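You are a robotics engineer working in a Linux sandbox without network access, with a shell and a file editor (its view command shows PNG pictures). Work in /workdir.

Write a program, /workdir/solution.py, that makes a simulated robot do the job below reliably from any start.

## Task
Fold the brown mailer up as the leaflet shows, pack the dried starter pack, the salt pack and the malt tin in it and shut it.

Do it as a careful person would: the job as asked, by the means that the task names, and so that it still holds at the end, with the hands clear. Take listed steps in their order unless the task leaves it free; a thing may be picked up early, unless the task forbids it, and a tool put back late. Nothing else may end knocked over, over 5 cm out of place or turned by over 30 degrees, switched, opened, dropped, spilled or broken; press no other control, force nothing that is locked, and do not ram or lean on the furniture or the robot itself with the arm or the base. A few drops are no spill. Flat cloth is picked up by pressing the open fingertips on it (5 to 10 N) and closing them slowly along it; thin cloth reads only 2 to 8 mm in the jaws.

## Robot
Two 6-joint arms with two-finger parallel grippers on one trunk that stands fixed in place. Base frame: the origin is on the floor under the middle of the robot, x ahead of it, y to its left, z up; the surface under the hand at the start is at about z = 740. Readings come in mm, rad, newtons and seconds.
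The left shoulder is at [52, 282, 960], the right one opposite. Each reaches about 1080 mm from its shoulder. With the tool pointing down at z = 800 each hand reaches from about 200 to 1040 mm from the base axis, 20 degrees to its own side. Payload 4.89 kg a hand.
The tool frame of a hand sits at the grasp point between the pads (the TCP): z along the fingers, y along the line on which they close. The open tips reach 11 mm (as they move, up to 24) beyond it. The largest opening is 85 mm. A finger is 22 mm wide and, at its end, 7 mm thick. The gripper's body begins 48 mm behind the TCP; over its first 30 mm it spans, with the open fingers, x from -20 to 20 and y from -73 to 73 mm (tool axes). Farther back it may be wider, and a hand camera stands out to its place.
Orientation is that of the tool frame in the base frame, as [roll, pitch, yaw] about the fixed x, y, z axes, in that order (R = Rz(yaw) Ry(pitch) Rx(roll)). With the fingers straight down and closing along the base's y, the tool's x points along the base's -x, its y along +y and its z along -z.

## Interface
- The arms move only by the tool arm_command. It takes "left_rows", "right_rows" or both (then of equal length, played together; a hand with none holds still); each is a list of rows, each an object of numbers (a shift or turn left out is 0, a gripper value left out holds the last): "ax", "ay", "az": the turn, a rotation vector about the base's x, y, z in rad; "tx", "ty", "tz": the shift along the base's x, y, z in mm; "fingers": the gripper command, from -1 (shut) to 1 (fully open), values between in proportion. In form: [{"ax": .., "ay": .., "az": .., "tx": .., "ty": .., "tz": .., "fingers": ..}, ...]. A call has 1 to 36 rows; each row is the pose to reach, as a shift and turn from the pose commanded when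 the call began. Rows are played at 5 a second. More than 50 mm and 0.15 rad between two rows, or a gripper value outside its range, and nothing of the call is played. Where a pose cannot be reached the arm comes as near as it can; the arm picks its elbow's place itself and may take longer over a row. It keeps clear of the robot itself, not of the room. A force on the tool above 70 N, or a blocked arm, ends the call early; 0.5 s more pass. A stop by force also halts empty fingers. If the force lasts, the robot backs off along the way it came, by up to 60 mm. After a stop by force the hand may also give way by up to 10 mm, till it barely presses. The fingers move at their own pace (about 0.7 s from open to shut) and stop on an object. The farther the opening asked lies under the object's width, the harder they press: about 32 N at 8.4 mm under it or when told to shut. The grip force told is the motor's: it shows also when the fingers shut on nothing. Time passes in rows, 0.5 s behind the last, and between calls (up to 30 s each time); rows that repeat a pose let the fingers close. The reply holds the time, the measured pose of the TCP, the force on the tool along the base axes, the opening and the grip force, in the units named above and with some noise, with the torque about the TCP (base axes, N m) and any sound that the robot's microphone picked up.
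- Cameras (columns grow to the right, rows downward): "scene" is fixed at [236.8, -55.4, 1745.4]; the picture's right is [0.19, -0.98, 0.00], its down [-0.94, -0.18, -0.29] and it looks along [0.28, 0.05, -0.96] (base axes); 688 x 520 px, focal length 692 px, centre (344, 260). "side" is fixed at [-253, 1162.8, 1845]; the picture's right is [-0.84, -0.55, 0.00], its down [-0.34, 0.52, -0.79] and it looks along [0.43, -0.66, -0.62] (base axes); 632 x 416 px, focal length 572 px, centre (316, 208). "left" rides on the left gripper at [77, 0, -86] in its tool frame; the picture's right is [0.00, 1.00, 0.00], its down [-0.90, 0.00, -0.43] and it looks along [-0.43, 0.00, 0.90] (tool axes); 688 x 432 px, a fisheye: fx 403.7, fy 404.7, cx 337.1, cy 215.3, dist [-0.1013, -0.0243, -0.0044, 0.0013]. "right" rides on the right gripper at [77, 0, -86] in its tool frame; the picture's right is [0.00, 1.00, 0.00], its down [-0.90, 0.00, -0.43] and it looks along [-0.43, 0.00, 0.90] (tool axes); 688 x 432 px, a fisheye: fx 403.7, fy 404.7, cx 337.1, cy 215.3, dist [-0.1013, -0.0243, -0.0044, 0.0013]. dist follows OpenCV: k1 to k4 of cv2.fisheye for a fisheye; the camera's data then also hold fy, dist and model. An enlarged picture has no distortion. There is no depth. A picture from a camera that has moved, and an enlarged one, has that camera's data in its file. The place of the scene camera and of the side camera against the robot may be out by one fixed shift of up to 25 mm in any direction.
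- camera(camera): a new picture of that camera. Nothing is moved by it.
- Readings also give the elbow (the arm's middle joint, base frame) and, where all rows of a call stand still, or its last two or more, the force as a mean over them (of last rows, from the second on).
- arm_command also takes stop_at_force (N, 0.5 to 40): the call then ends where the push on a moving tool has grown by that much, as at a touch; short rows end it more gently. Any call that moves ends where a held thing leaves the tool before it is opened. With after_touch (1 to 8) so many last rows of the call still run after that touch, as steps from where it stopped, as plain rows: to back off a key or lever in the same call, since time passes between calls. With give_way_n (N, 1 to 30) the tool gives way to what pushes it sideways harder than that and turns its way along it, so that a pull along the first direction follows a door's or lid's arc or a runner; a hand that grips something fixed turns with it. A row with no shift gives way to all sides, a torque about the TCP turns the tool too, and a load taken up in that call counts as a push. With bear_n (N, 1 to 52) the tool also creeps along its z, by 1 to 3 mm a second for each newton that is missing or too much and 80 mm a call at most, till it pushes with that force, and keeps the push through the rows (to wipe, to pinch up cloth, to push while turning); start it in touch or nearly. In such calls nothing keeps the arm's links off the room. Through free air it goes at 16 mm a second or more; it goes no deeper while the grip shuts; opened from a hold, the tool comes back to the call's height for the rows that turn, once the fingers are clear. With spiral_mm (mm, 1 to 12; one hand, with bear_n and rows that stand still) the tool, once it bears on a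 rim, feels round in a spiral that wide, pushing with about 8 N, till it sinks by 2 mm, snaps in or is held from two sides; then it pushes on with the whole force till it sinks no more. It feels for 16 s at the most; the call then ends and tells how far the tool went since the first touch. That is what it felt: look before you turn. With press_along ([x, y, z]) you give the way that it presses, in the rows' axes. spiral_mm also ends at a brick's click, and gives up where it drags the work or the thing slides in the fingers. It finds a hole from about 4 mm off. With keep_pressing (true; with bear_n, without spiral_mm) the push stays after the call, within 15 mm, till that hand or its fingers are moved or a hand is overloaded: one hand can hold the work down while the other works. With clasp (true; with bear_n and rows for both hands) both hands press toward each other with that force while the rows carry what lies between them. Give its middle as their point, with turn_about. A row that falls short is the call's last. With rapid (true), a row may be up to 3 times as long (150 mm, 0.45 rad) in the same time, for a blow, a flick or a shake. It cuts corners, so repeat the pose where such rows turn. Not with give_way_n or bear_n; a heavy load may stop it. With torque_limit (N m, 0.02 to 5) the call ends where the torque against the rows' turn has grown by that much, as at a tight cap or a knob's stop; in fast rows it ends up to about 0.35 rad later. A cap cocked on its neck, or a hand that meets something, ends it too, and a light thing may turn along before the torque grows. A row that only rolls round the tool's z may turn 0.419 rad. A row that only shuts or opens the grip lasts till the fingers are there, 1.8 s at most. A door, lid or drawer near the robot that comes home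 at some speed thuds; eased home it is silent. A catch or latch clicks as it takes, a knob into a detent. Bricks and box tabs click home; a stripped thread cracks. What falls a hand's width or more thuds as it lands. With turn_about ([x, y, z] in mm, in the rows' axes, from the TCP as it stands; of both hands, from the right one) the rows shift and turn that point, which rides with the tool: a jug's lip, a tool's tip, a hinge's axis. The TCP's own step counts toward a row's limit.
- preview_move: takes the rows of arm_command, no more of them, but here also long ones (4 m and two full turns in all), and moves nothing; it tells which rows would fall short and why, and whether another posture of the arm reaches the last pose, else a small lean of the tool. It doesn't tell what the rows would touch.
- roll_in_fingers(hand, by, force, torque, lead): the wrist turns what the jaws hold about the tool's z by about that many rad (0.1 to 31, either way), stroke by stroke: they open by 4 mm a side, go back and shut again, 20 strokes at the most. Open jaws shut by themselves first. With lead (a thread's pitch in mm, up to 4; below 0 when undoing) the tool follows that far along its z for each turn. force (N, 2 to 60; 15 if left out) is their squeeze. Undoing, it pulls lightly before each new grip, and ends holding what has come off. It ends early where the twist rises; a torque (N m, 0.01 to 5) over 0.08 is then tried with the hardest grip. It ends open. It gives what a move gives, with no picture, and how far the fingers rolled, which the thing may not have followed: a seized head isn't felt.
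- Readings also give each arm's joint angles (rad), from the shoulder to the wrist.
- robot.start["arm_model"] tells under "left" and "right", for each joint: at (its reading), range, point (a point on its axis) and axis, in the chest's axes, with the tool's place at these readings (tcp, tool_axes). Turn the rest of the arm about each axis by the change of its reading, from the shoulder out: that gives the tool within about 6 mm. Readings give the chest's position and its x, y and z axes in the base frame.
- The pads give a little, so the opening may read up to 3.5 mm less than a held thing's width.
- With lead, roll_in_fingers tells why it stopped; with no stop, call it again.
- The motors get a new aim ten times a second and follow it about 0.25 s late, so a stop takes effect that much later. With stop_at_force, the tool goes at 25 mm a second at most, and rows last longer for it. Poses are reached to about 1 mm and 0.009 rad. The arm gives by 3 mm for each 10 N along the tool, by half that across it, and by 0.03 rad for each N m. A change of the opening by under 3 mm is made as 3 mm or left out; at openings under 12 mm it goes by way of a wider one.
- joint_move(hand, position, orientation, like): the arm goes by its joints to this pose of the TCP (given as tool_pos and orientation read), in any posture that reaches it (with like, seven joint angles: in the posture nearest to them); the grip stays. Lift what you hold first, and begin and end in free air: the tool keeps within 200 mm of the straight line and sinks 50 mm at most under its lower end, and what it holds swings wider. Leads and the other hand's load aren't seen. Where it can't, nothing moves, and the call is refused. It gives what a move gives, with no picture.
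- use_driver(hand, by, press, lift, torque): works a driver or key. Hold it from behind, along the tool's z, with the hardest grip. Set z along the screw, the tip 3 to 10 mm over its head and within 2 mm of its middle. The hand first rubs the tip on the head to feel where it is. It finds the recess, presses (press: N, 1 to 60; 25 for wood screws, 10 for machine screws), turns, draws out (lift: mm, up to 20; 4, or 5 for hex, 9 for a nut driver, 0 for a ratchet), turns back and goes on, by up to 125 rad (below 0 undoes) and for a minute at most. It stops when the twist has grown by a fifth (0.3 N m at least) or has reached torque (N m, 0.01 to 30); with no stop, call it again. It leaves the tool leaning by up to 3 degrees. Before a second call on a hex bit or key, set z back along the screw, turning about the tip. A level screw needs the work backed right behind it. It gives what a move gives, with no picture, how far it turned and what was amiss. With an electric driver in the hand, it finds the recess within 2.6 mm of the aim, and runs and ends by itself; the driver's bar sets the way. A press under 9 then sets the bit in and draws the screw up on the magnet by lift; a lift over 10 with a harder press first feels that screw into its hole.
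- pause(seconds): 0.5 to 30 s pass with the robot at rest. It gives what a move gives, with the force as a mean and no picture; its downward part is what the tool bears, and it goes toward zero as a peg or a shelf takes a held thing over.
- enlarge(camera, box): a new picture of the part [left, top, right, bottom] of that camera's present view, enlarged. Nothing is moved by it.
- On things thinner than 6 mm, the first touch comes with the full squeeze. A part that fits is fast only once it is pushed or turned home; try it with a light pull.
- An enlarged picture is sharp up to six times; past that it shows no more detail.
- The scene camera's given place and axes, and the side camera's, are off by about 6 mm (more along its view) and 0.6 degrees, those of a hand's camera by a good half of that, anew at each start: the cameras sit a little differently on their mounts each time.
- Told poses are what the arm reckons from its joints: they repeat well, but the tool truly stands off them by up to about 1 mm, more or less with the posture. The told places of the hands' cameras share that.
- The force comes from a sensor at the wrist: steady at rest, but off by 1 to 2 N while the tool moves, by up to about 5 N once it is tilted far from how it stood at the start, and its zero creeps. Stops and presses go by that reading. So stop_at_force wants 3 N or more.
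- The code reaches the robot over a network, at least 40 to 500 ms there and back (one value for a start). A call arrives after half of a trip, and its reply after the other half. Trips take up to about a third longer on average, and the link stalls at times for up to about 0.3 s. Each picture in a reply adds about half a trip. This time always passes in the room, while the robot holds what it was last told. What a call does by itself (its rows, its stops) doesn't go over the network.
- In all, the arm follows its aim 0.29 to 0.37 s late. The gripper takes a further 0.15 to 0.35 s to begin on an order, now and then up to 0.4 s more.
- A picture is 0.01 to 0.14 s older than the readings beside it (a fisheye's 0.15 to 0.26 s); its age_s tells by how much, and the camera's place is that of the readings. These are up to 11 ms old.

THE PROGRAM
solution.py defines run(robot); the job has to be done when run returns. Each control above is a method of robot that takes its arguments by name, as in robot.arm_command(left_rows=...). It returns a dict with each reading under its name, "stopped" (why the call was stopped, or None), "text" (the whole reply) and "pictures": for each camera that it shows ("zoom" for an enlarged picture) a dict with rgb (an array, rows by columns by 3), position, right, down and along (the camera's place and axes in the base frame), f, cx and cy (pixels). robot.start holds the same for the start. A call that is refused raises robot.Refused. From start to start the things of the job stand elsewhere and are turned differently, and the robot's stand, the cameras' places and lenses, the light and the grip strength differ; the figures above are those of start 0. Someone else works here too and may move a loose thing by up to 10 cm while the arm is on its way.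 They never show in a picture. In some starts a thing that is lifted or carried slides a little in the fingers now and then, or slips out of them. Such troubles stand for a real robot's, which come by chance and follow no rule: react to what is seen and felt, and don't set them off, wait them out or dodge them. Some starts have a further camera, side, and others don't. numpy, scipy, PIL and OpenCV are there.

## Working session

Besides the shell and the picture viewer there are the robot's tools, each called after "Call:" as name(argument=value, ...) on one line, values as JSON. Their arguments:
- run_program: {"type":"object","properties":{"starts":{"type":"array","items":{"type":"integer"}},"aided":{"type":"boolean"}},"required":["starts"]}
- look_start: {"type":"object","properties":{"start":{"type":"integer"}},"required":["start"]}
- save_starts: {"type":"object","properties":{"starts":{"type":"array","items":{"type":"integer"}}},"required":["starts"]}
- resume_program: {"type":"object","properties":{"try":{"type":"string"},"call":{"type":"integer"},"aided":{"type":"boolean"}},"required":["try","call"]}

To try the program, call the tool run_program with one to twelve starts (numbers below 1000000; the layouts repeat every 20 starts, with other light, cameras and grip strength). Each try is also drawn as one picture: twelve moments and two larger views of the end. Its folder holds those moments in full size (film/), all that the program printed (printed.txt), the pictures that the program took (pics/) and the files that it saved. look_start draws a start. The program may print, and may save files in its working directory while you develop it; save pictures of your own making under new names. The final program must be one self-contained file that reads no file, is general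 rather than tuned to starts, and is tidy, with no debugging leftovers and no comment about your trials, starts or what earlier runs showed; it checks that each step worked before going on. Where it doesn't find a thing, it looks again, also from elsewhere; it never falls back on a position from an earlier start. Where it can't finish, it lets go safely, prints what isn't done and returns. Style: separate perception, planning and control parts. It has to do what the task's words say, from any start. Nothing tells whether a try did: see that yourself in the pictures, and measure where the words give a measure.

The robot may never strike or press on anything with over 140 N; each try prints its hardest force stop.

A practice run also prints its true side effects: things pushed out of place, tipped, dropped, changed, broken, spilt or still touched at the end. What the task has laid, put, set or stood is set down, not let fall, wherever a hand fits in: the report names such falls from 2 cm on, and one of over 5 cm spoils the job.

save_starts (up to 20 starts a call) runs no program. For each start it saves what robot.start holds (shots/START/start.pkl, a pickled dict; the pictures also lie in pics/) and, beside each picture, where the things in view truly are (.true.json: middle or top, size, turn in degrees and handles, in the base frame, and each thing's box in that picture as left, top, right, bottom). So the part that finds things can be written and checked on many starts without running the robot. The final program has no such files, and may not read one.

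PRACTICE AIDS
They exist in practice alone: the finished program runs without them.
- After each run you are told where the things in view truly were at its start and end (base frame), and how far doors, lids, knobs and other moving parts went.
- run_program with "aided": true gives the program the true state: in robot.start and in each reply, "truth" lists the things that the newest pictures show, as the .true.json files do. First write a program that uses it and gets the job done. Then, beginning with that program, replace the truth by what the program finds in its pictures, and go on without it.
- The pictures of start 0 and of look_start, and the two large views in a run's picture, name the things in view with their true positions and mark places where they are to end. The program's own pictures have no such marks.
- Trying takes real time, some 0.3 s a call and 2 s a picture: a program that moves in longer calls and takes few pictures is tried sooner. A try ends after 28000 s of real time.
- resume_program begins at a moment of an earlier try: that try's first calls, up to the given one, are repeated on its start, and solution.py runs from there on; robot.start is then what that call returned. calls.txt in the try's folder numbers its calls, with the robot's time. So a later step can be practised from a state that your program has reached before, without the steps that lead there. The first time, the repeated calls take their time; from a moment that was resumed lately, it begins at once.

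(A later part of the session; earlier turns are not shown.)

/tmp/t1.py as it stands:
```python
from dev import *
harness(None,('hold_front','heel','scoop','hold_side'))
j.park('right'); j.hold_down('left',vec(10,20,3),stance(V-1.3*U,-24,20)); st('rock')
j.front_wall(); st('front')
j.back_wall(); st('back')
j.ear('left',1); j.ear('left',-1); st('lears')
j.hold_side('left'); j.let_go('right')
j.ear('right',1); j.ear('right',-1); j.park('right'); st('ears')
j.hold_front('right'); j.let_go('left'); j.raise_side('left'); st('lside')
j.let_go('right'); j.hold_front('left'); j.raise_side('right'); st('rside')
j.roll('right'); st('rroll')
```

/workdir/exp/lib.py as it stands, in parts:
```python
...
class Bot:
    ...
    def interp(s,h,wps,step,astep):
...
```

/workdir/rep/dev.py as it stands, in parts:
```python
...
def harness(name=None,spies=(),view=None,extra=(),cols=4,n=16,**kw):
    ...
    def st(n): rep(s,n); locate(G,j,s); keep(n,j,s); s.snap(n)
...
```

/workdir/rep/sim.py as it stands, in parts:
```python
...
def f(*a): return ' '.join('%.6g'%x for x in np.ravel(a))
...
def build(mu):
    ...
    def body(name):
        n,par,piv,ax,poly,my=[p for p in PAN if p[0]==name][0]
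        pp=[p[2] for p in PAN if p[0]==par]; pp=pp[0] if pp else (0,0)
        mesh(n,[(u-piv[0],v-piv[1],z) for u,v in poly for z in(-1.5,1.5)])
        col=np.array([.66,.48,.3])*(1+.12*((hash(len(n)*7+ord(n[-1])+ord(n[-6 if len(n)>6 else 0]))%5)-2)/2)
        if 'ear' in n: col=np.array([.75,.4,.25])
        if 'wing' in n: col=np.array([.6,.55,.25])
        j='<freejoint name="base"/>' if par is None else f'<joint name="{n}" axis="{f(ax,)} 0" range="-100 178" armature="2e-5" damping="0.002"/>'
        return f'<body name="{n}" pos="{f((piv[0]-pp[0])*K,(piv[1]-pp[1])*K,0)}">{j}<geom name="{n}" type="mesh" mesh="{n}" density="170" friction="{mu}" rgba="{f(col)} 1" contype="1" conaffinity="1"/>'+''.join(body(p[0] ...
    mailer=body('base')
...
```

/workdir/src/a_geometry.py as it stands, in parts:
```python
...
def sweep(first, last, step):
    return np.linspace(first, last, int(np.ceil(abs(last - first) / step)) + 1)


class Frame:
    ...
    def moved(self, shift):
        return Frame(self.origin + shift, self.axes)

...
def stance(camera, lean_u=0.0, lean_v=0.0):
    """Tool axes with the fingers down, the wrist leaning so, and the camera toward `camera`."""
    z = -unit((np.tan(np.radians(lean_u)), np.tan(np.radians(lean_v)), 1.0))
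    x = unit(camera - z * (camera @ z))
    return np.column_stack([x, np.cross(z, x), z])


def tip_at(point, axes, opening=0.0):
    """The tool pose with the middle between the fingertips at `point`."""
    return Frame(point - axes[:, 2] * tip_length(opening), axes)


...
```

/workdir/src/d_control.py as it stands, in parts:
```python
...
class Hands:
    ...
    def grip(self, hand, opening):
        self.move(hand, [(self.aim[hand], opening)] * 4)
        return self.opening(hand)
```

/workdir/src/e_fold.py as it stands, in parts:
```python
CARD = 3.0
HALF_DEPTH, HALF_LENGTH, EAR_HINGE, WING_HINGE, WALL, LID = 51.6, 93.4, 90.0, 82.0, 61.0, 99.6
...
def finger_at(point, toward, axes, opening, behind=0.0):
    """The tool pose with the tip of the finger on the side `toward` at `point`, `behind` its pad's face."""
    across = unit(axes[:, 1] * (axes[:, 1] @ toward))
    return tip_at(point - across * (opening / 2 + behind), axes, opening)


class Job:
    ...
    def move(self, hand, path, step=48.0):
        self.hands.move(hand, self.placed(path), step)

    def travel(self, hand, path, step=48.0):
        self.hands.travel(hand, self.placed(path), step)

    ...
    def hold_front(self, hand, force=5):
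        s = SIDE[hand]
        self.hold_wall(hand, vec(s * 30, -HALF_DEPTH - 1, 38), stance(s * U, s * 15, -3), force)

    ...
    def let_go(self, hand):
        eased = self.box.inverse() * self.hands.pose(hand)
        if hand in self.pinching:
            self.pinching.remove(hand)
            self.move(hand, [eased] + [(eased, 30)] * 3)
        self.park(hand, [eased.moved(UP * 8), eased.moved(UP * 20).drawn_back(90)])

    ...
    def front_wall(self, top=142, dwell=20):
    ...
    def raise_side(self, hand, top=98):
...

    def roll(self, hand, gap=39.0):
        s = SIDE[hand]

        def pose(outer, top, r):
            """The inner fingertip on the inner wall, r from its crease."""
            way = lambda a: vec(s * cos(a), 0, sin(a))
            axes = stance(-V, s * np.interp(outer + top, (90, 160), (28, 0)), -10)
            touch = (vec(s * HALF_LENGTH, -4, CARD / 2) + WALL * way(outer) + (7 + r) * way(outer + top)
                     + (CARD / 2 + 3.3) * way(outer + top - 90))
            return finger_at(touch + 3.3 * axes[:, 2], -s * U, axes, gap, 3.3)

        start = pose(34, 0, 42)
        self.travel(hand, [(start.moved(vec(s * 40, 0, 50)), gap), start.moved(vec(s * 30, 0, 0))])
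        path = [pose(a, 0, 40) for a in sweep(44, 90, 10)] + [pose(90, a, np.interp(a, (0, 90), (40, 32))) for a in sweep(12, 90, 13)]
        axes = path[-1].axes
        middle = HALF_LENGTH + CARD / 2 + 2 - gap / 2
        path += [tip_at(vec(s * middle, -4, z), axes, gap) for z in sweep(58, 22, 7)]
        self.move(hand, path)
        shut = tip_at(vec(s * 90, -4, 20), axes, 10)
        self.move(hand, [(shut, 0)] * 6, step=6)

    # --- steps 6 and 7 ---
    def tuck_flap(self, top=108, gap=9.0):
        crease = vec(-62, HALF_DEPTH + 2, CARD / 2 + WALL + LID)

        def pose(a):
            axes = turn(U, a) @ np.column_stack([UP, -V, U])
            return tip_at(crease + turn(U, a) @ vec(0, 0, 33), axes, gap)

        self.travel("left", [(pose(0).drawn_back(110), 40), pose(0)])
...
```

```bash
cd /workdir; python3 - <<'E'
p='src/e_fold.py'; t=open(p).read()
t=t.replace("vec(s * 30, -HALF_DEPTH - 1, 38), stance(s * U, s * 15, -3)","vec(s * 45, -HALF_DEPTH - 1, 38), stance(s * U, s * 17, -2)")
t=t.replace("(90, 160), (28, 0)), -10)","(90, 160), (28, 0)), -7)")
open(p,'w').write(t)
E
cat > /tmp/t2.py <<'E'
from dev import *
harness('ears',('heel','scoop'),view=[((550,-450,380),(0,20,70),dict(fov=40,W=340,Hh=260))])
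j.hold_front('right'); j.let_go('left'); j.raise_side('left'); st('lside')
j.let_go('right'); j.hold_front('left'); j.raise_side('right'); st('rside')
s.frames=[]; s.film=.5; s.trace=(.4,'right',['right outer wall','right wall top','right inner wall','right front ear','front wall'])
j.roll('right'); st('rroll')
E
time ./r /tmp/t2.py
```

```text
  heel t=171 [447.  277.3 766. ] -88.1 11.5 {'fw': 84, 'bw': 82, 'lid': 3, 'lbe': 87, 'lfe': 86, 'llw': 12, 'rbe': 87, 'rfe': 86, 'row': 6, 'rwt': 3, 'riw': 2} F [-0. -0.  0.] [-0.2  0.1  0.2] max 23 
  scoop t=176 [446.  278.5 771. ] -88.2 12.3 {'fw': 82, 'bw': 82, 'lid': 3, 'lbe': 87, 'lfe': 86, 'llw': 12, 'rbe': 87, 'rfe': 86, 'row': 5, 'rwt': 3, 'riw': 3} F [ 0. -0.  0.] [-0.1  0.1 -0. ] max 1 
lside t=186 [445.3 286.4 765.1] -87.9 10.1 {'fw': 83, 'bw': 82, 'lid': 3, 'lbe': 87, 'lfe': 86, 'llw': 12, 'low': 46, 'lwt': 2, 'rbe': 87, 'rfe': 86, 'row': 5, 'rwt': 2, 'riw': 2} F [ 0. -0.  0.] [-0.1 -0.   0. ] max 4 
  heel t=198 [445.7 281.2 763.9] -88.0 12.8 {'fw': 81, 'bw': 82, 'lid': 3, 'lbe': 87, 'lfe': 86, 'llw': 12, 'low': 46, 'lwt': 2, 'rbe': 87, 'rfe': 86} F [-0.1 -0.  -0.1] [ 0. -0.  0.] max 8 
  scoop t=203 [445.4 277.2 774.2] -88.7 19.1 {'fw': 82, 'bw': 82, 'lid': 3, 'lbe': 87, 'lfe': 86, 'llw': 12, 'low': 46, 'lwt': 2, 'rbe': 87, 'rfe': 86} F [-0.2 -0.  -0. ] [ 0. -0.  0.] max 1 
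rside t=212 [445.7 272.6 755.4] -88.5 8.4 {'fw': 89, 'bw': 81, 'lid': 3, 'lbe': 87, 'lfe': 86, 'llw': 12, 'low': 46, 'lwt': 2, 'rbe': 87, 'rfe': 86, 'row': 46, 'rwt': 5} F [-0.2  0.1  0.3] [0. 0. 0.] max 11 {('right spr', 'right inner wall'): 203.4}
   212.4 [46, 5, 0, 86, 88] F [ 0.  0. -0.] tilt 8.5
   212.8 [46, 5, 0, 86, 88] F [ 0.  0. -0.] tilt 8.7
   213.2 [46, 5, 0, 86, 88] F [ 0.  0. -0.] tilt 9.0
   213.6 [46, 5, 0, 86, 88] F [ 0.  0. -0.] tilt 9.3
   214.0 [46, 5, 0, 86, 88] F [ 0.  0. -0.] tilt 9.6
   214.4 [46, 5, 0, 86, 88] F [ 0.  0. -0.] tilt 10.1
   214.8 [46, 5, 0, 86, 87] F [0. 0. 0.] tilt 10.4
   215.2 [46, 5, 0, 86, 88] F [-0.  0.  0.] tilt 10.5
   215.6 [59, 6, 1, 91, 87] F [ 0.2  0.1 -0.1] tilt 11.0
   216.0 [77, 7, 1, 89, 88] F [ 0.9 -0.1 -0. ] tilt 11.4
   216.4 [91, 11, 1, 96, 88] F [ 6.9 -0.   1.8] tilt 11.1
   216.8 [92, 69, 5, 124, 88] F [14.2  1.3  7.8] tilt 8.2
   217.2 [84, 86, 8, 89, 85] F [-0.1 -0.5  2.9] tilt 3.1
   217.6 [82, 85, 22, 89, 88] F [ 0.2 -1.4  9.5] tilt 2.3
   218.0 [81, 81, 32, 89, 88] F [ 2.3 -1.6 44.1] tilt 2.9
   218.4 [80, 78, 36, 89, 88] F [ 2.7 -0.  47.2] tilt 3.0
   218.8 [80, 78, 33, 89, 89] F [ 0.2 -0.7  8.3] tilt 2.9Traceback (most recent call last):
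  File "/tmp/t2.py", line 6, in <module>
    j.roll('right'); st('rroll')
    ~~~~~~^^^^^^^^^
  File "e_fold", line 193, in roll
  File "e_fold", line 37, in move
  File "d_control", line 66, in move
Trouble: the right hand was stopped: force

real	0m5.004s
user	0m5.131s
sys	0m0.056s
```

View /workdir/view/a.png

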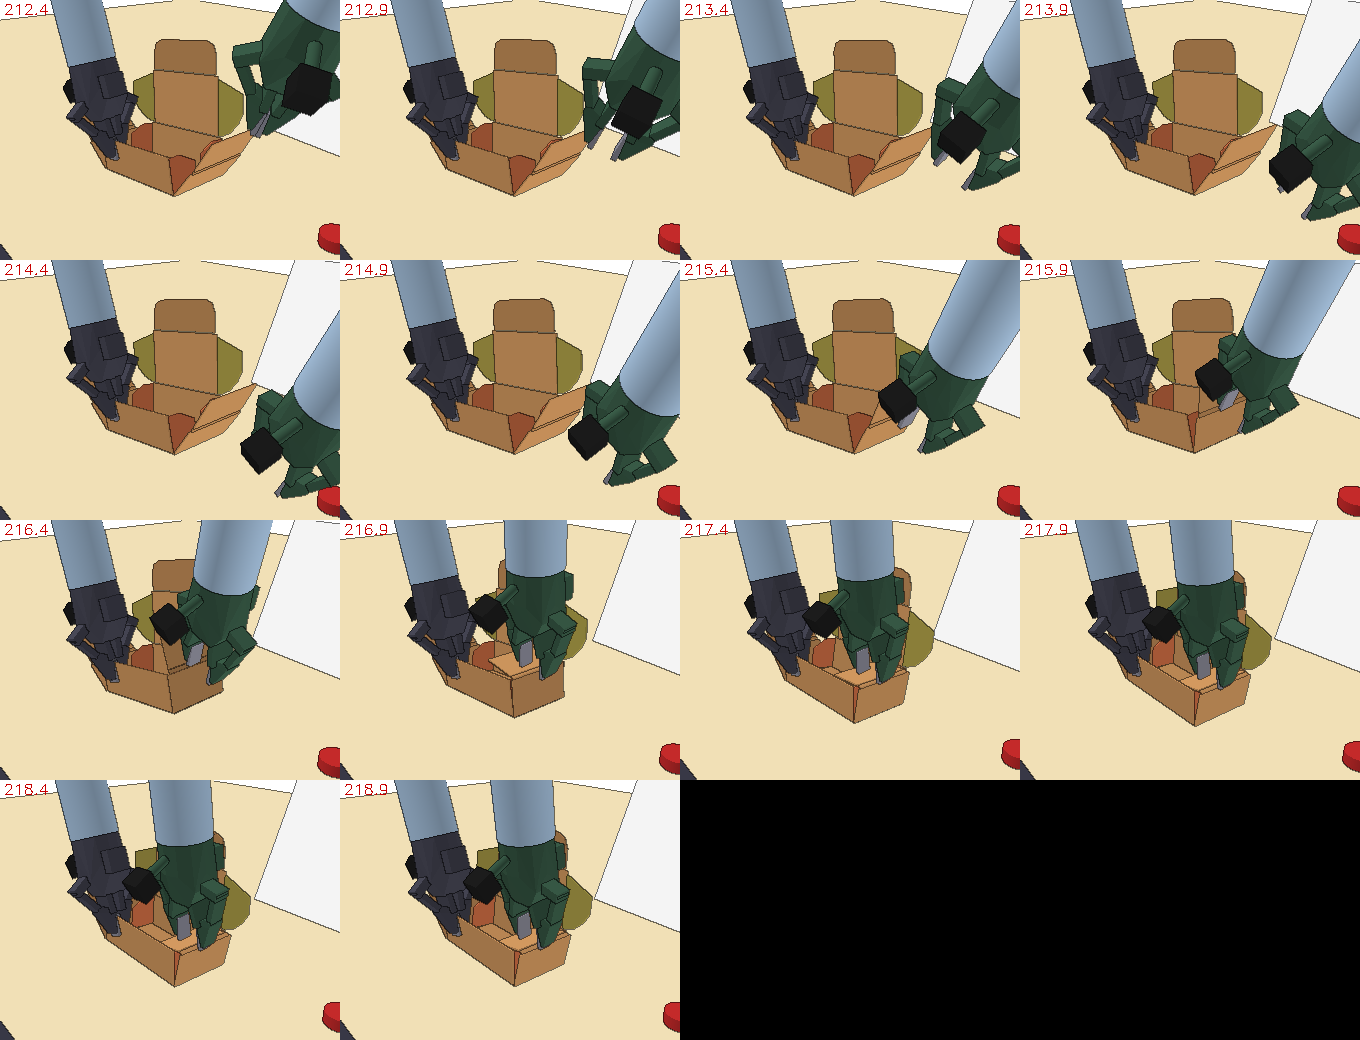

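```bash
cd /workdir; python3 - <<'E'
p='rep/sim.py'; t=open(p).read()
t=t.replace('''<geom name="{n}" type="mesh" mesh="{n}" density''','''<geom name="{n}" {shape} density''')
t=t.replace('''        j='<freejoint''','''        P=np.array(poly,float); shape=f'type="mesh" mesh="{n}"'
        if len(poly)==4 and 'inner' not in n: shape=f'type="box" size="{f(np.ptp(P,axis=0)/2*K,)} .0015" pos="{f((P.mean(0)-piv)*K)} 0"'
        j='<freejoint''')
open(p,'w').write(t)
p='src/e_fold.py'; t=open(p).read()
a=t.index('    def roll'); b=t.index('    # --- steps 6 and 7')
t=t[:a]+'''    def roll(self, hand, gap=41.0, radius=27.0):
        s = SIDE[hand]
        axes = lambda lean: stance(-V, s * lean, -7)

        def pose(outer, top, r):
            """The inner fingertip on the inner wall, r from its crease."""
            way = lambda a: vec(s * cos(a), 0, sin(a))
            touch = (vec(s * HALF_LENGTH, -4, CARD / 2) + WALL * way(outer) + 7 * way(outer + min(top, 90))
                     + r * way(outer + top) + CARD / 2 * way(outer + top - 90))
            back = np.interp(outer + top, (130, 190), (PAD_THICKNESS, 0))
            return finger_at(touch, -s * U, axes(np.interp(outer + top, (90, 180, 215), (32, 24, 8))), gap, back)

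        start = pose(34, 0, radius + 6)
        self.travel(hand, [(start.moved(vec(s * 55, 0, 40)), gap), start.moved(vec(s * 40, 0, 0))])
        path = [pose(a, 0, radius + 6) for a in sweep(44, 90, 8)] + [pose(90, a, radius) for a in sweep(12, 115, 8)]
        path += [tip_at(vec(s * u, -4, z), axes(lean), gap) for u, z, lean in ((82, 36, 8), (86, 26, 3), (90, 21, 0))]
        self.move(hand, path, step=7)
        self.hands.grip(hand, 0)
        self.pinching.add(hand)

'''+t[b:]
open(p,'w').write(t)
E
head -7 /tmp/t1.py > /tmp/t0.py; echo "j.ear('right',1); j.ear('right',-1); j.park('right'); st('ears')" >> /tmp/t0.py; sed -i '$!{/j.ear(.right.,1)/d}' /tmp/t0.py; ./r /tmp/t0.py | tail -1; time ./r /tmp/t2.py
```

```text
ears t=161 [379.3 252.7 757.4] -93.4 5.9 {'fw': 30, 'bw': 14, 'lid': 80, 'tf': -28, 'lbe': -41, 'llw': -27, 'low': -29, 'lwt': 8, 'liw': 15, 'rlw': -14, 'row': 2} F [ 0.  -0.1 23. ] [0. 0. 0.] max 57 {('right box', 'right lid wing'): 152.6}
  heel t=172 [379.1 253.7 759. ] -93.5 6.3 {'fw': 30, 'bw': 13, 'lid': 80, 'tf': -28, 'lbe': -44, 'llw': -27, 'low': -28, 'lwt': 7, 'liw': 12, 'rlw': -14, 'row': 2} F [ 0. -0.  0.] [-0. -0.  0.] max 23 
  scoop t=177 [379.1 253.3 758.8] -93.4 6.3 {'fw': 30, 'bw': 13, 'lid': 80, 'tf': -28, 'lbe': -44, 'llw': -27, 'low': -29, 'lwt': 7, 'liw': 13, 'rlw': -14, 'row': 2} F [0.  0.2 0.2] [ 0.  0. -0.] max 0 
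lside t=187 [379.1 253.4 759.1] -93.4 6.3 {'fw': 30, 'bw': 13, 'lid': 80, 'tf': -28, 'lbe': -45, 'llw': -27, 'low': -28, 'lwt': 7, 'liw': 12, 'rlw': -14, 'row': 2} F [ 0. -0.  0.] [0. 0. 0.] max 0 
  heel t=200 [379.  253.8 759.6] -93.4 6.4 {'fw': 30, 'bw': 13, 'lid': 80, 'tf': -28, 'lbe': -46, 'llw': -27, 'low': -28, 'lwt': 7, 'liw': 12, 'rlw': -14, 'row': 2} F [-0.  0.  0.] [ 0. -0.  0.] max 0 
  scoop t=205 [379.  254.6 759.9] -93.4 6.7 {'fw': 30, 'bw': 13, 'lid': 80, 'tf': -28, 'lbe': -47, 'llw': -27, 'low': -28, 'lwt': 7, 'liw': 12, 'rlw': -14, 'row': 2} F [ 0. -0.  0.] [-0.  -0.2  0.2] max 0 
rside t=214 [378.2 254.6 759.2] -93.2 6.3 {'fw': 30, 'bw': 14, 'lid': 81, 'tf': -28, 'lbe': -47, 'llw': -27, 'low': -28, 'lwt': 7, 'liw': 12, 'rlw': -14, 'row': 2} F [ 0.  -0.   0.1] [0. 0. 0.] max 1 
   214.0 [2, 1, 1, 0, 30] F [0. 0. 0.] tilt 6.3
   214.4 [2, 1, 1, 0, 30] F [0. 0. 0.] tilt 6.3
   214.8 [2, 1, 1, 0, 30] F [ 0.  0. -0.] tilt 6.3
   215.2 [2, 1, 1, 0, 30] F [ 0.  0. -0.] tilt 6.3
   215.6 [2, 1, 1, 0, 30] F [ 0.  0. -0.] tilt 6.3
   216.0 [2, 1, 1, 0, 30] F [ 0.  0. -0.] tilt 6.3
   216.4 [2, 1, 1, 0, 30] F [0. 0. 0.] tilt 6.3
   216.8 [2, 1, 1, 0, 30] F [-0.  0.  0.] tilt 6.3
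   217.2 [2, 1, 1, 0, 30] F [-0.  0.  0.] tilt 6.3
   217.6 [2, 1, 1, 0, 30] F [-0.  0.  0.] tilt 6.3
   218.0 [2, 1, 1, 0, 30] F [-0.  0.  0.] tilt 6.3
   218.4 [2, 1, 1, 0, 30] F [-0.  0. -0.] tilt 6.3
   218.8 [2, 1, 1, 0, 30] F [-0.  0.  0.] tilt 6.3
   219.2 [2, 1, 1, 0, 30] F [-0.  0.  0.] tilt 6.3
   219.6 [2, 1, 1, 0, 30] F [-0.  0.  0.] tilt 6.3
   220.0 [2, 1, 1, 0, 30] F [-0.  0.  0.] tilt 6.3
   220.4 [2, 1, 1, 0, 30] F [0. 0. 0.] tilt 6.3
   220.8 [2, 1, 1, 0, 30] F [0. 0. 0.] tilt 6.3
   221.2 [2, 1, 1, 0, 30] F [0. 0. 0.] tilt 6.3
   221.6 [2, 1, 1, 0, 30] F [0. 0. 0.] tilt 6.3
   222.0 [2, 1, 1, 0, 30] F [0. 0. 0.] tilt 6.3
   222.4 [2, 1, 1, 0, 30] F [0. 0. 0.] tilt 6.3
   222.8 [2, 1, 1, 0, 30] F [0. 0. 0.] tilt 6.3
   223.2 [2, 1, 1, 0, 30] F [0. 0. 0.] tilt 6.3
   223.6 [2, 1, 1, 0, 30] F [0. 0. 0.] tilt 6.3
   224.0 [2, 1, 1, 0, 30] F [0. 0. 0.] tilt 6.3
   224.4 [2, 1, 1, 0, 30] F [0. 0. 0.] tilt 6.3
   224.8 [2, 1, 1, 0, 30] F [-0.  0.  0.] tilt 6.3
   225.2 [2, 1, 1, 0, 30] F [-0.  0.  0.] tilt 6.3
   225.6 [2, 1, 1, 0, 30] F [-0. -0.  0.] tilt 6.3
   226.0 [2, 1, 1, 0, 30] F [-0.  0.  0.] tilt 6.3
   226.4 [2, 1, 1, 0, 30] F [ 0.  0. -0.] tilt 6.3
   226.8 [2, 1, 1, 0, 30] F [-0.  0.  0.] tilt 6.3
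rroll t=227 [378.2 254.6 759.1] -93.2 6.3 {'fw': 30, 'bw': 14, 'lid': 81, 'tf': -28, 'lbe': -47, 'llw': -27, 'low': -28, 'lwt': 7, 'liw': 12, 'rlw': -14, 'row': 2} F [ 0.  -0.   0.1] [ 0. -0. -0.] max 0 
real	0m6.136s
user	0m6.259s
sys	0m0.066s
```

```bash
cd /workdir; ./r /tmp/t0.py | head -4 | cut -c1-220; cat exp/e2.py | head -70; for d in runs/007_start15 runs/007_start35 runs/007_start55 runs/007_start75 runs/007_start95 runs/007_start115; do echo $d; head -c 900 $d/printed.txt; done
```

```text
rock t=8 [440.  280.  741.5] -90.0 0.0 {} F [-0.4 -0.1 27.2] [-0.  0.  0.] max 27 
front t=42 [442.3 278.2 741.5] -87.8 0.0 {'fw': 81} F [ 0.4  0.1 27.2] [-0. -0.  0.] max 64 
  hold_front t=47 [442.2 278.1 741.5] -87.7 0.0 {'fw': 88} F [ 0.2  0.  27.2] [-1.2 -0.3  4.8] max 27 
  heel t=52 [442.7 271.  790.4] -88.0 14.4 {'fw': 71, 'rwt': 2, 'riw': 2} F [ 0. -0. -0.] [-0.1  0.1 -0.2] max 27 
def run(robot):
    V=variant(robot)
    b=Bot(robot); t=b.truth()['brown mailer']; M=MF(t['centre'],t['yaw'])
    print('variant',V)
    out=np.array([0,-1.,0]); hinge=np.array([-25,-51.6,0]); L=61; hold=(-15,38); lean=(-.4,-.4,-1); th=-3
    up=np.array([0,0,1.])
    RR=frame_x(M.d(*lean),M.d(1,1,0))
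    RL=frame_x(M.d(-out*np.tan(np.radians(th))-up),M.d(out))
    off=(-11,0,24); h=-0.7
    def arc(x,r,dz=0): return tip(M.p(hinge+out*r*np.cos(x)+up*(h+dz+r*np.sin(x))),RL,off)
    b.move(left=[([420,300,1000],None,0),arc(0,L+5,100),arc(0,L+5,12)],right=[([520,-200,1000],None,0),tip(M.p(*hold,120),RR),tip(M.p(*hold,18),RR)])
    b.move(left=[arc(0,L+5)]*3,right=[(b.cmd['right'][0]-[0,0,24],None)]*3,step=6); b.show('hold')
    b.last=robot.camera(camera='left')
    def rep(a):
        t=b.truth(); print(a,'F',b.force('left')@M.R,(b.meas('left')[0]-M.c)@M.R,t['brown mailer']['centre'],{''.join(w[0] for w in k.split()):v['now'] for k,v in t.items() if abs(v.get('now',0))>0.1})
    if V==0:
        r=L-6
        b.move(left=[arc(0,r)]*3,step=1.5); rep(0)
        a0=0
        for a in (4,10,20,30,45,60):
            aa=np.radians(np.linspace(a0,a,4)[1:]); a0=a
            b.move(left=[arc(x,r) for x in list(aa)+[aa[-1]]*3]); rep(a)
    else:
        b.move(left=[arc(0,L-2)]*3,step=1.5); rep(0)
        for dz in (0,4,6,8,8,8):
            p=b.cmd['left'][0]
            b.move(left=[(p+up*dz*i/4,None) for i in (1,2,3,4,4,4)],bear_n=11,press_along=[float(x) for x in M.d(-out)]); rep(dz)
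    b.move(left=[(b.cmd['left'][0]+M.d(out*50),None)]); rep('rel')
    b.last=robot.pause(seconds=3); rep('rel')
    a=b.truth()['front wall']['now']
    if a<12: return
    for A in (70,90,110,130,150):
        a=b.truth()['front wall']['now']
        x=np.radians(a)
        b.move(left=[tip(M.p(hinge+out*(61*np.cos(x)+15)+up*max(1,61*np.sin(x)-15)),RL,off)])
        w=[]
        for x in np.radians(np.linspace(a,A,8)):
            if x<np.pi/2: w.append(tip(M.p(hinge+out*(61*np.cos(x)+1.5)+up*max(1,61*np.sin(x)-12)),RL,off))
            else: w.append(tip(M.p(hinge+out*(49*np.cos(x)+1.5)+up*(49*np.sin(x)+2.5)),RL,off))
        b.move(left=w+w[-1:]*3); rep(A)
        b.move(left=w[::-1]+[(w[0][0]+M.d(out*15),None)]); rep('rel')
    b.last=robot.pause(seconds=10); rep('rel')
runs/007_start15
variant 0 1 1.5 0
  off by right 8.7 
hold t=7.7 L p=[320.3 183.2 764.4] f=[ 0.4  0.3 -0.1] w=0.0 R p=[476.9 107.4 768.2] f=[-6.6 -2.3 21.7] w=0.0
     [438.0, 126.0, 741.0] -105.0 0 {'bw': 0.0, 'fw': -0.0, 'lfe': -0.0, 'rbe': 0.0, 'lid': -0.0, 'row': 0.0, 'lbe': 0.0, 'low': 0.0, 'rfe': 0.0, 'rlw': 0.0, 'rwt': -0.0}
   F [-1.05 -2.66  1.3 ]
4 F [-1.21 -1.67 -0.4 ] R [ 3.43 -5.08 21.7 ] 2.9 [438.0, 126.0, 741.0]
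10 F [-0.44  0.09 -0.4 ] R [ 3.26 -4.82 21.6 ] 0.7 [439.0, 126.0, 741.0]
20 F [-0.58 -0.16  0.1 ] R [ 3.06 -4.46 21.2 ] 0.7 [439.0, 126.0, 741.0]
30 F [-0.29 -0.08 -0.8 ] R [ 2.87 -4.51 21.1 ] 0.7 [439.0, 126.0, 741.0]
45 F [-0.95  0.06 -0.3 ] R [ 2.55 -4.49 21.5 ] 0.7 [439.0, 126.0, 741.0]
60 F [-0.15  0.17 -0.7 ] R [ 2.5  -4.71 20.9 ] 0.7 [439.0, 126.0, 741.0]
0.7
0.7
runs/007_start35
variant 1 1 3.5 0
  off by right 9.6 
hold t=7.2 L p=[319.9 183.  765. ] f=[ 0.1 -0.6  0.5] w=0.0 R p=[476.8 107.8 769.1] f=[-3.7 -3.1 22.8] w=0.0
     [438.0, 126.0, 741.0] -105.0 0 {'bw': 0.0, 'fw': -0.0, 'lfe': -0.0, 'rbe': 0.0, 'lid': -0.0, 'row': 0.0, 'lbe': 0.0, 'low': 0.0, 'rfe': 0.0, 'rlw': 0.0, 'rwt': -0.0}
   F [-0.79 -6.32  1.1 ]
4 F [-1.38 -4.51 -1.7 ] R [ 2.57 -1.07 22.1 ] 2.7 [439.0, 126.0, 741.0]
10 F [ 0.27 -0.24 -0.7 ] R [ 2.16 -0.35 22.2 ] 0.4 [439.0, 126.0, 741.0]
20 F [ 0.13 -0.48 -0.5 ] R [ 2.12 -0.57 22.1 ] 0.4 [439.0, 126.0, 741.0]
30 F [ 0.35 -0.53 -0.3 ] R [ 2.33 -0.2  22.3 ] 0.4 [439.0, 126.0, 741.0]
45 F [-0.29 -0.08 -1.  ] R [ 2.19 -0.45 22.1 ] 0.4 [439.0, 126.0, 741.0]
60 F [ 0.47 -0.6  -0.2 ] R [ 2.18 -0.04 22.1 ] 0.4 [439.0, 126.0, 741.0]
0.4
0.4
runs/007_start55
variant 2 8 2.5 0
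  off by right 8.9 
hold t=6.8 L p=[317.4 184.  765.6] f=[-0.4  0.3  0. ] w=0.0 R p=[477.2 107.4 768.4] f=[-5.5 -3.1 19.7] w=0.0
     [438.0, 126.0, 741.0] -105.0 0 {'bw': 0.0, 'fw': -0.0, 'lfe': -0.0, 'rbe': 0.0, 'lid': -0.0, 'row': 0.0, 'lbe': 0.0, 'low': 0.0, 'rfe': 0.0, 'rlw': 0.0, 'rwt': -0.0}
   F [-0.01 -0.73  0.  ]
4 F [ 0.16 -0.58 -0.5 ] R [ 3.98 -4.42 19.7 ] -0.0 [438.0, 126.0, 741.0]
10 F [ 0.23 -0.87 -0.4 ] R [ 4.02 -4.2  20.  ] -0.0 [438.0, 126.0, 741.0]
20 F [ 0.01 -0.82 -0.4 ] R [ 3.66 -3.99 19.7 ] -0.0 [438.0, 126.0, 741.0]
30 F [-0.11 -0.75 -0.3 ] R [ 3.63 -3.89 19.6 ] -0.0 [438.0, 126.0, 741.0]
45 F [ 0.28 -0.65 -0.7 ] R [ 3.51 -3.82 19.5 ] -0.0 [439.0, 126.0, 741.0]
60 F [-0.06 -0.53 -0.1 ] R [ 3.48 -3.73 19.4 ] -0.0 [439.0, 126.0, 741.0]
-0.0
-0.0
runs/007_start75
variant 3 1 2.5 1
  off by right 8.9 
hold t=7.5 L p=[323.7 182.7 764.9] f=[ 0.   0.  -0.2] w=0.0 R p=[476.8 107.8 768.4] f=[-5.1 -1.8 22.1] w=0.0
     [438.0, 126.0, 741.0] -105.0 0 {'bw': 0.0, 'fw': -0.0, 'lfe': -0.0, 'rbe': 0.0, 'lid': -0.0, 'row': 0.0, 'lbe': 0.0, 'low': 0.0, 'rfe': 0.0, 'rlw': 0.0, 'rwt': -0.0}
   F [ 0.1  -0.39 -0.1 ]
4 F [-0.55 -0.25 -0.3 ] R [ 2.31 -4.76 22.3 ] -0.0 [438.0, 126.0, 741.0]
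10 F [-0.12 -0.34 -0.6 ] R [ 2.67 -4.15 22.  ] -0.0 [438.0, 126.0, 741.0]
20 F [-0.77 -0.21 -0.3 ] R [ 2.48 -4.62 21.8 ] -0.0 [438.0, 126.0, 741.0]
30 F [-0.33 -0.3  -1.  ] R [ 2.02 -4.43 22.2 ] -0.0 [438.0, 126.0, 741.0]
45 F [-0.84 -0.74  0.  ] R [ 2.64 -4.06 22.2 ] -0.0 [438.0, 126.0, 741.0]
60 F [-0.57 -0.57 -1.2 ] R [ 2.16 -4.18 22.1 ] -0.0 [439.0, 126.0, 741.0]
-0.0
-0.0
runs/007_start95
variant 4 -6 2.5 0
  off by right 9.1 
hold t=7.3 L p=[322.9 182.1 765.3] f=[ 0.3 -0.2  0.3] w=0.0 R p=[476.6 107.8 768.6] f=[-3.7 -3.7 21.8] w=0.0
     [438.0, 126.0, 741.0] -105.0 0 {'bw': 0.0, 'fw': -0.0, 'lfe': -0.0, 'rbe': 0.0, 'lid': -0.0, 'row': 0.0, 'lbe': 0.0, 'low': 0.0, 'rfe': 0.0, 'rlw': 0.0, 'rwt': -0.0}
   F [-1.21 -4.77  0.3 ]
4 F [-0.88 -4.07 -0.9 ] R [ 4.32 -1.84 21.8 ] 2.9 [438.0, 126.0, 741.0]
10 F [ 0.03 -0.1  -0.2 ] R [ 3.98 -1.73 21.6 ] 0.4 [439.0, 126.0, 741.0]
20 F [-0.03  0.1   0.1 ] R [ 3.96 -1.63 21.8 ] 0.4 [439.0, 126.0, 741.0]
30 F [ 0.   0.  -0.5] R [ 4.08 -1.7  21.6 ] 0.4 [439.0, 126.0, 741.0]
45 F [-0.03  0.1   0.  ] R [ 3.91 -1.44 21.4 ] 0.4 [439.0, 126.0, 741.0]
60 F [ 0.32 -0.43 -0.5 ] R [ 3.42 -1.57 21.5 ] 0.4 [439.0, 126.0, 741.0]
0.4
0.4
runs/007_start115
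variant 5 15 3 0
  off by right 9.3 
hold t=7.7 L p=[315.2 183.8 766.7] f=[ 0.2 -1.4  1.2] w=0.0 R p=[476.7 107.9 768.8] f=[-5.7 -2.3 21.9] w=0.0
     [438.0, 126.0, 741.0] -105.0 0 {'bw': 0.0, 'fw': -0.0, 'lfe': -0.0, 'rbe': 0.0, 'lid': -0.0, 'row': 0.0, 'lbe': 0.0, 'low': 0.0, 'rfe': 0.0, 'rlw': 0.0, 'rwt': -0.0}
   F [0.97 0.26 0.9 ]
4 F [0.91 0.45 0.8 ] R [ 3.28 -4.92 21.8 ] -0.0 [438.0, 126.0, 741.0]
10 F [0.96 0.67 0.2 ] R [ 3.28 -4.51 21.9 ] -0.0 [438.0, 126.0, 741.0]
20 F [1.   0.89 0.2 ] R [ 3.23 -4.72 21.6 ] -0.0 [438.0, 126.0, 741.0]
30 F [0.94 0.36 0.3 ] R [ 2.99 -4.58 21.3 ] -0.0 [438.0, 126.0, 741.0]
45 F [0.87 0.23 0.4 ] R [ 2.81 -4.32 21.6 ] -0.0 [438.0, 126.0, 741.0]
60 F [1.21 0.12 0.7 ] R [ 2.69 -4.25 21.6 ] -0.0 [438.0, 126.0, 741.0]
-0.0
-0.0
```

```bash
cd /workdir; for d in runs/008_start*; do echo $d; grep -v off $d/printed.txt | cut -c1-150 | head -10; done; ./r /tmp/t0.py | sed -n 5,7p | cut -c1-220; cat > /tmp/t3.py <<'E'
from dev import *
harness('rock')
s.trace=(.2,'right',['front wall'])
try: j.front_wall(top=50,dwell=.1)
except Exception as e: print(e)
E
./r /tmp/t3.py | sed -n 22,48p
```

```text
runs/008_start15
variant 0 -3 1.5 s
hold t=7.7 L p=[522.7 346.3 764.3] f=[0.8 0.6 0. ] w=0.0 R p=[472.4 159.2 768.4] f=[-4.4 -1.9 17.7] w=0.0
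0 F [-6.67  0.18  2.  ] [438.0, 126.0, 741.0] {}
2 F [-8.21 -0.65  0.  ] [438.0, 126.0, 741.0] {'liw': 1.8, 'lwt': 1.8, 'low': 0.2}
5 F [-7.38  2.06 -0.1 ] [438.0, 126.0, 741.0] {'liw': 4.0, 'lwt': 4.2, 'low': 0.9}
10 F [-5.75  1.77  0.4 ] [438.0, 126.0, 741.0] {'liw': 7.0, 'lwt': 7.4, 'low': 3.0}
20 F [-3.52  0.4   0.  ] [438.0, 126.0, 741.0] {'liw': 9.4, 'lwt': 10.1, 'low': 10.1}
30 F [-0.06  0.61 -0.6 ] [438.0, 126.0, 741.0] {'liw': 0.5, 'low': 0.7, 'lwt': 0.3}
45 F [-0.43  0.82 -0.4 ] [438.0, 126.0, 741.0] {'low': 0.7, 'liw': 0.5, 'lwt': 0.3}
rel F [0.51 1.17 0.1 ] [438.0, 126.0, 741.0] {'low': 0.7, 'lwt': 0.3, 'liw': 0.5}
runs/008_start35
variant 1 -3 3 s
hold t=6.9 L p=[522.9 346.5 764.4] f=[1.3 0.8 2.5] w=0.0 R p=[472.6 159.4 769.2] f=[-2.8 -2.5 19.6] w=0.0
0 F [-11.68   0.7    1.5 ] [438.0, 126.0, 741.0] {}
2 F [-11.17   0.73  -0.3 ] [438.0, 126.0, 741.0] {'liw': 2.0, 'lwt': 2.0}
5 F [-8.6  -0.75  0.8 ] [438.0, 126.0, 741.0] {'liw': 4.9, 'lwt': 4.6}
10 F [-6.65 -1.47 -0.1 ] [438.0, 126.0, 741.0] {'liw': 9.1, 'lwt': 9.4, 'low': 0.8}
20 F [-3.83 -0.4  -0.1 ] [438.0, 126.0, 741.0] {'liw': 11.7, 'lwt': 12.3, 'low': 7.9}
30 F [-0.17 -0.15 -0.9 ] [438.0, 126.0, 741.0] {'liw': -1.2, 'low': 1.2, 'lwt': -1.1}
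45 F [ 0.26  0.17 -0.5 ] [438.0, 126.0, 741.0] {'low': 1.2, 'liw': -1.2, 'lwt': -1.1}
rel F [ 0.53 -0.06 -0.5 ] [438.0, 126.0, 741.0] {'low': 1.2, 'lwt': -1.1, 'liw': -1.2}
runs/008_start55
variant 2 -3 2 l
hold t=6.0 L p=[710.   53.5 764.7] f=[0.  0.1 1.5] w=0.0 R p=[451.6 115.3 768. ] f=[-4.4 -2.9 17.5] w=0.0
0 F [0.66 8.36 0.8 ] [438.0, 126.0, 741.0] {}
2 F [-0.31  6.96 -0.2 ] [438.0, 126.0, 741.0] {'bw': 0.9, 'l': 1.4}
5 F [-0.19  6.89 -0.1 ] [438.0, 126.0, 741.0] {'tf': 0.3, 'bw': 2.6, 'l': 3.1}
10 F [-0.17  7.2   0.4 ] [438.0, 126.0, 741.0] {'tf': 1.8, 'bw': 4.8, 'l': 6.4}
20 F [-0.13  6.28  0.9 ] [438.0, 126.0, 741.0] {'tf': 5.1, 'bw': 9.6, 'l': 12.5}
30 F [-0.71  3.43  0.2 ] [438.0, 126.0, 741.0] {'tf': 6.3, 'bw': 14.4, 'l': 18.3}
45 F [ 0.08 -0.29 -0.6 ] [438.0, 126.0, 741.0] {'l': 2.8}
rel F [ 0.1  -0.39 -0.5 ] [438.0, 126.0, 741.0] {'l': 2.8}
  scoop t=57 [443.  270.2 786.9] -88.4 13.3 {'fw': 69, 'rwt': 2} F [0. 0. 0.] [ 0.1  0.1 -0.2] max 0 
  hold_side t=77 [447.4 275.9 741.5] -89.2 0.0 {'fw': 80, 'bw': 44} F [-0. -0.  0.] [-0.   0.4 22.9] max 27 
back t=109 [448.9 276.  741.5] -89.6 0.0 {'fw': 30, 'bw': 50, 'lid': 83, 'tf': -28, 'llw': -14, 'rlw': -14} F [-0.  0.  0.] [-0.  -0.  22.9] max 45 
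   12.3 [0] F [-0.  -8.8  3.4] tilt 0.0
   12.5 [0] F [  0.1 -14.9   3.6] tilt 0.0
   12.7 [0] F [  0.2 -15.5   3.7] tilt 0.0
   12.9 [0] F [  0.3 -15.4   3.7] tilt 0.0
   13.1 [0] F [  0.3 -15.2   3.7] tilt 0.0
   13.3 [0] F [  0.5 -14.8   1.6] tilt 0.0
   13.5 [2] F [  1.  -14.4   0.1] tilt 0.0
   13.7 [6] F [  1.5 -14.8  -0.6] tilt 0.0
   13.9 [9] F [  2.  -15.6  -0.8] tilt 0.0
   14.1 [13] F [  2.1 -16.5   0.2] tilt 0.0
   14.3 [17] F [  2.2 -17.5   1.6] tilt 0.0
   14.5 [20] F [  2.2 -18.3   3.1] tilt 0.0
   14.7 [24] F [  2.1 -19.1   4.7] tilt 0.0
   14.9 [29] F [  2.  -20.2   6.8] tilt 0.0
   15.1 [35] F [  1.2 -21.1  10.3] tilt 0.0
   15.3 [42] F [ -2.4 -20.9  13.6] tilt 0.0
   15.5 [47] F [ -6.3 -20.1  16.1] tilt 0.0
   15.7 [48] F [ -6.6 -19.5  16.7] tilt 0.0
   15.9 [48] F [ -5.9 -19.3  16.6] tilt 0.0
   16.1 [48] F [ -5.2 -19.1  16.4] tilt 0.0
   16.3 [48] F [ -4.5 -19.   16.1] tilt 0.0
   16.5 [49] F [ -5.5 -19.3  16.9] tilt 0.0
   16.7 [27] F [-4.7 -5.3  5.3] tilt 0.0
   16.9 [26] F [ 0.  0. -0.] tilt 0.0
   17.1 [26] F [-0. -0.  0.] tilt 0.0
   17.3 [26] F [-0. -0.  0.] tilt 0.0
   17.5 [26] F [-0. -0.  0.] tilt 0.0
```

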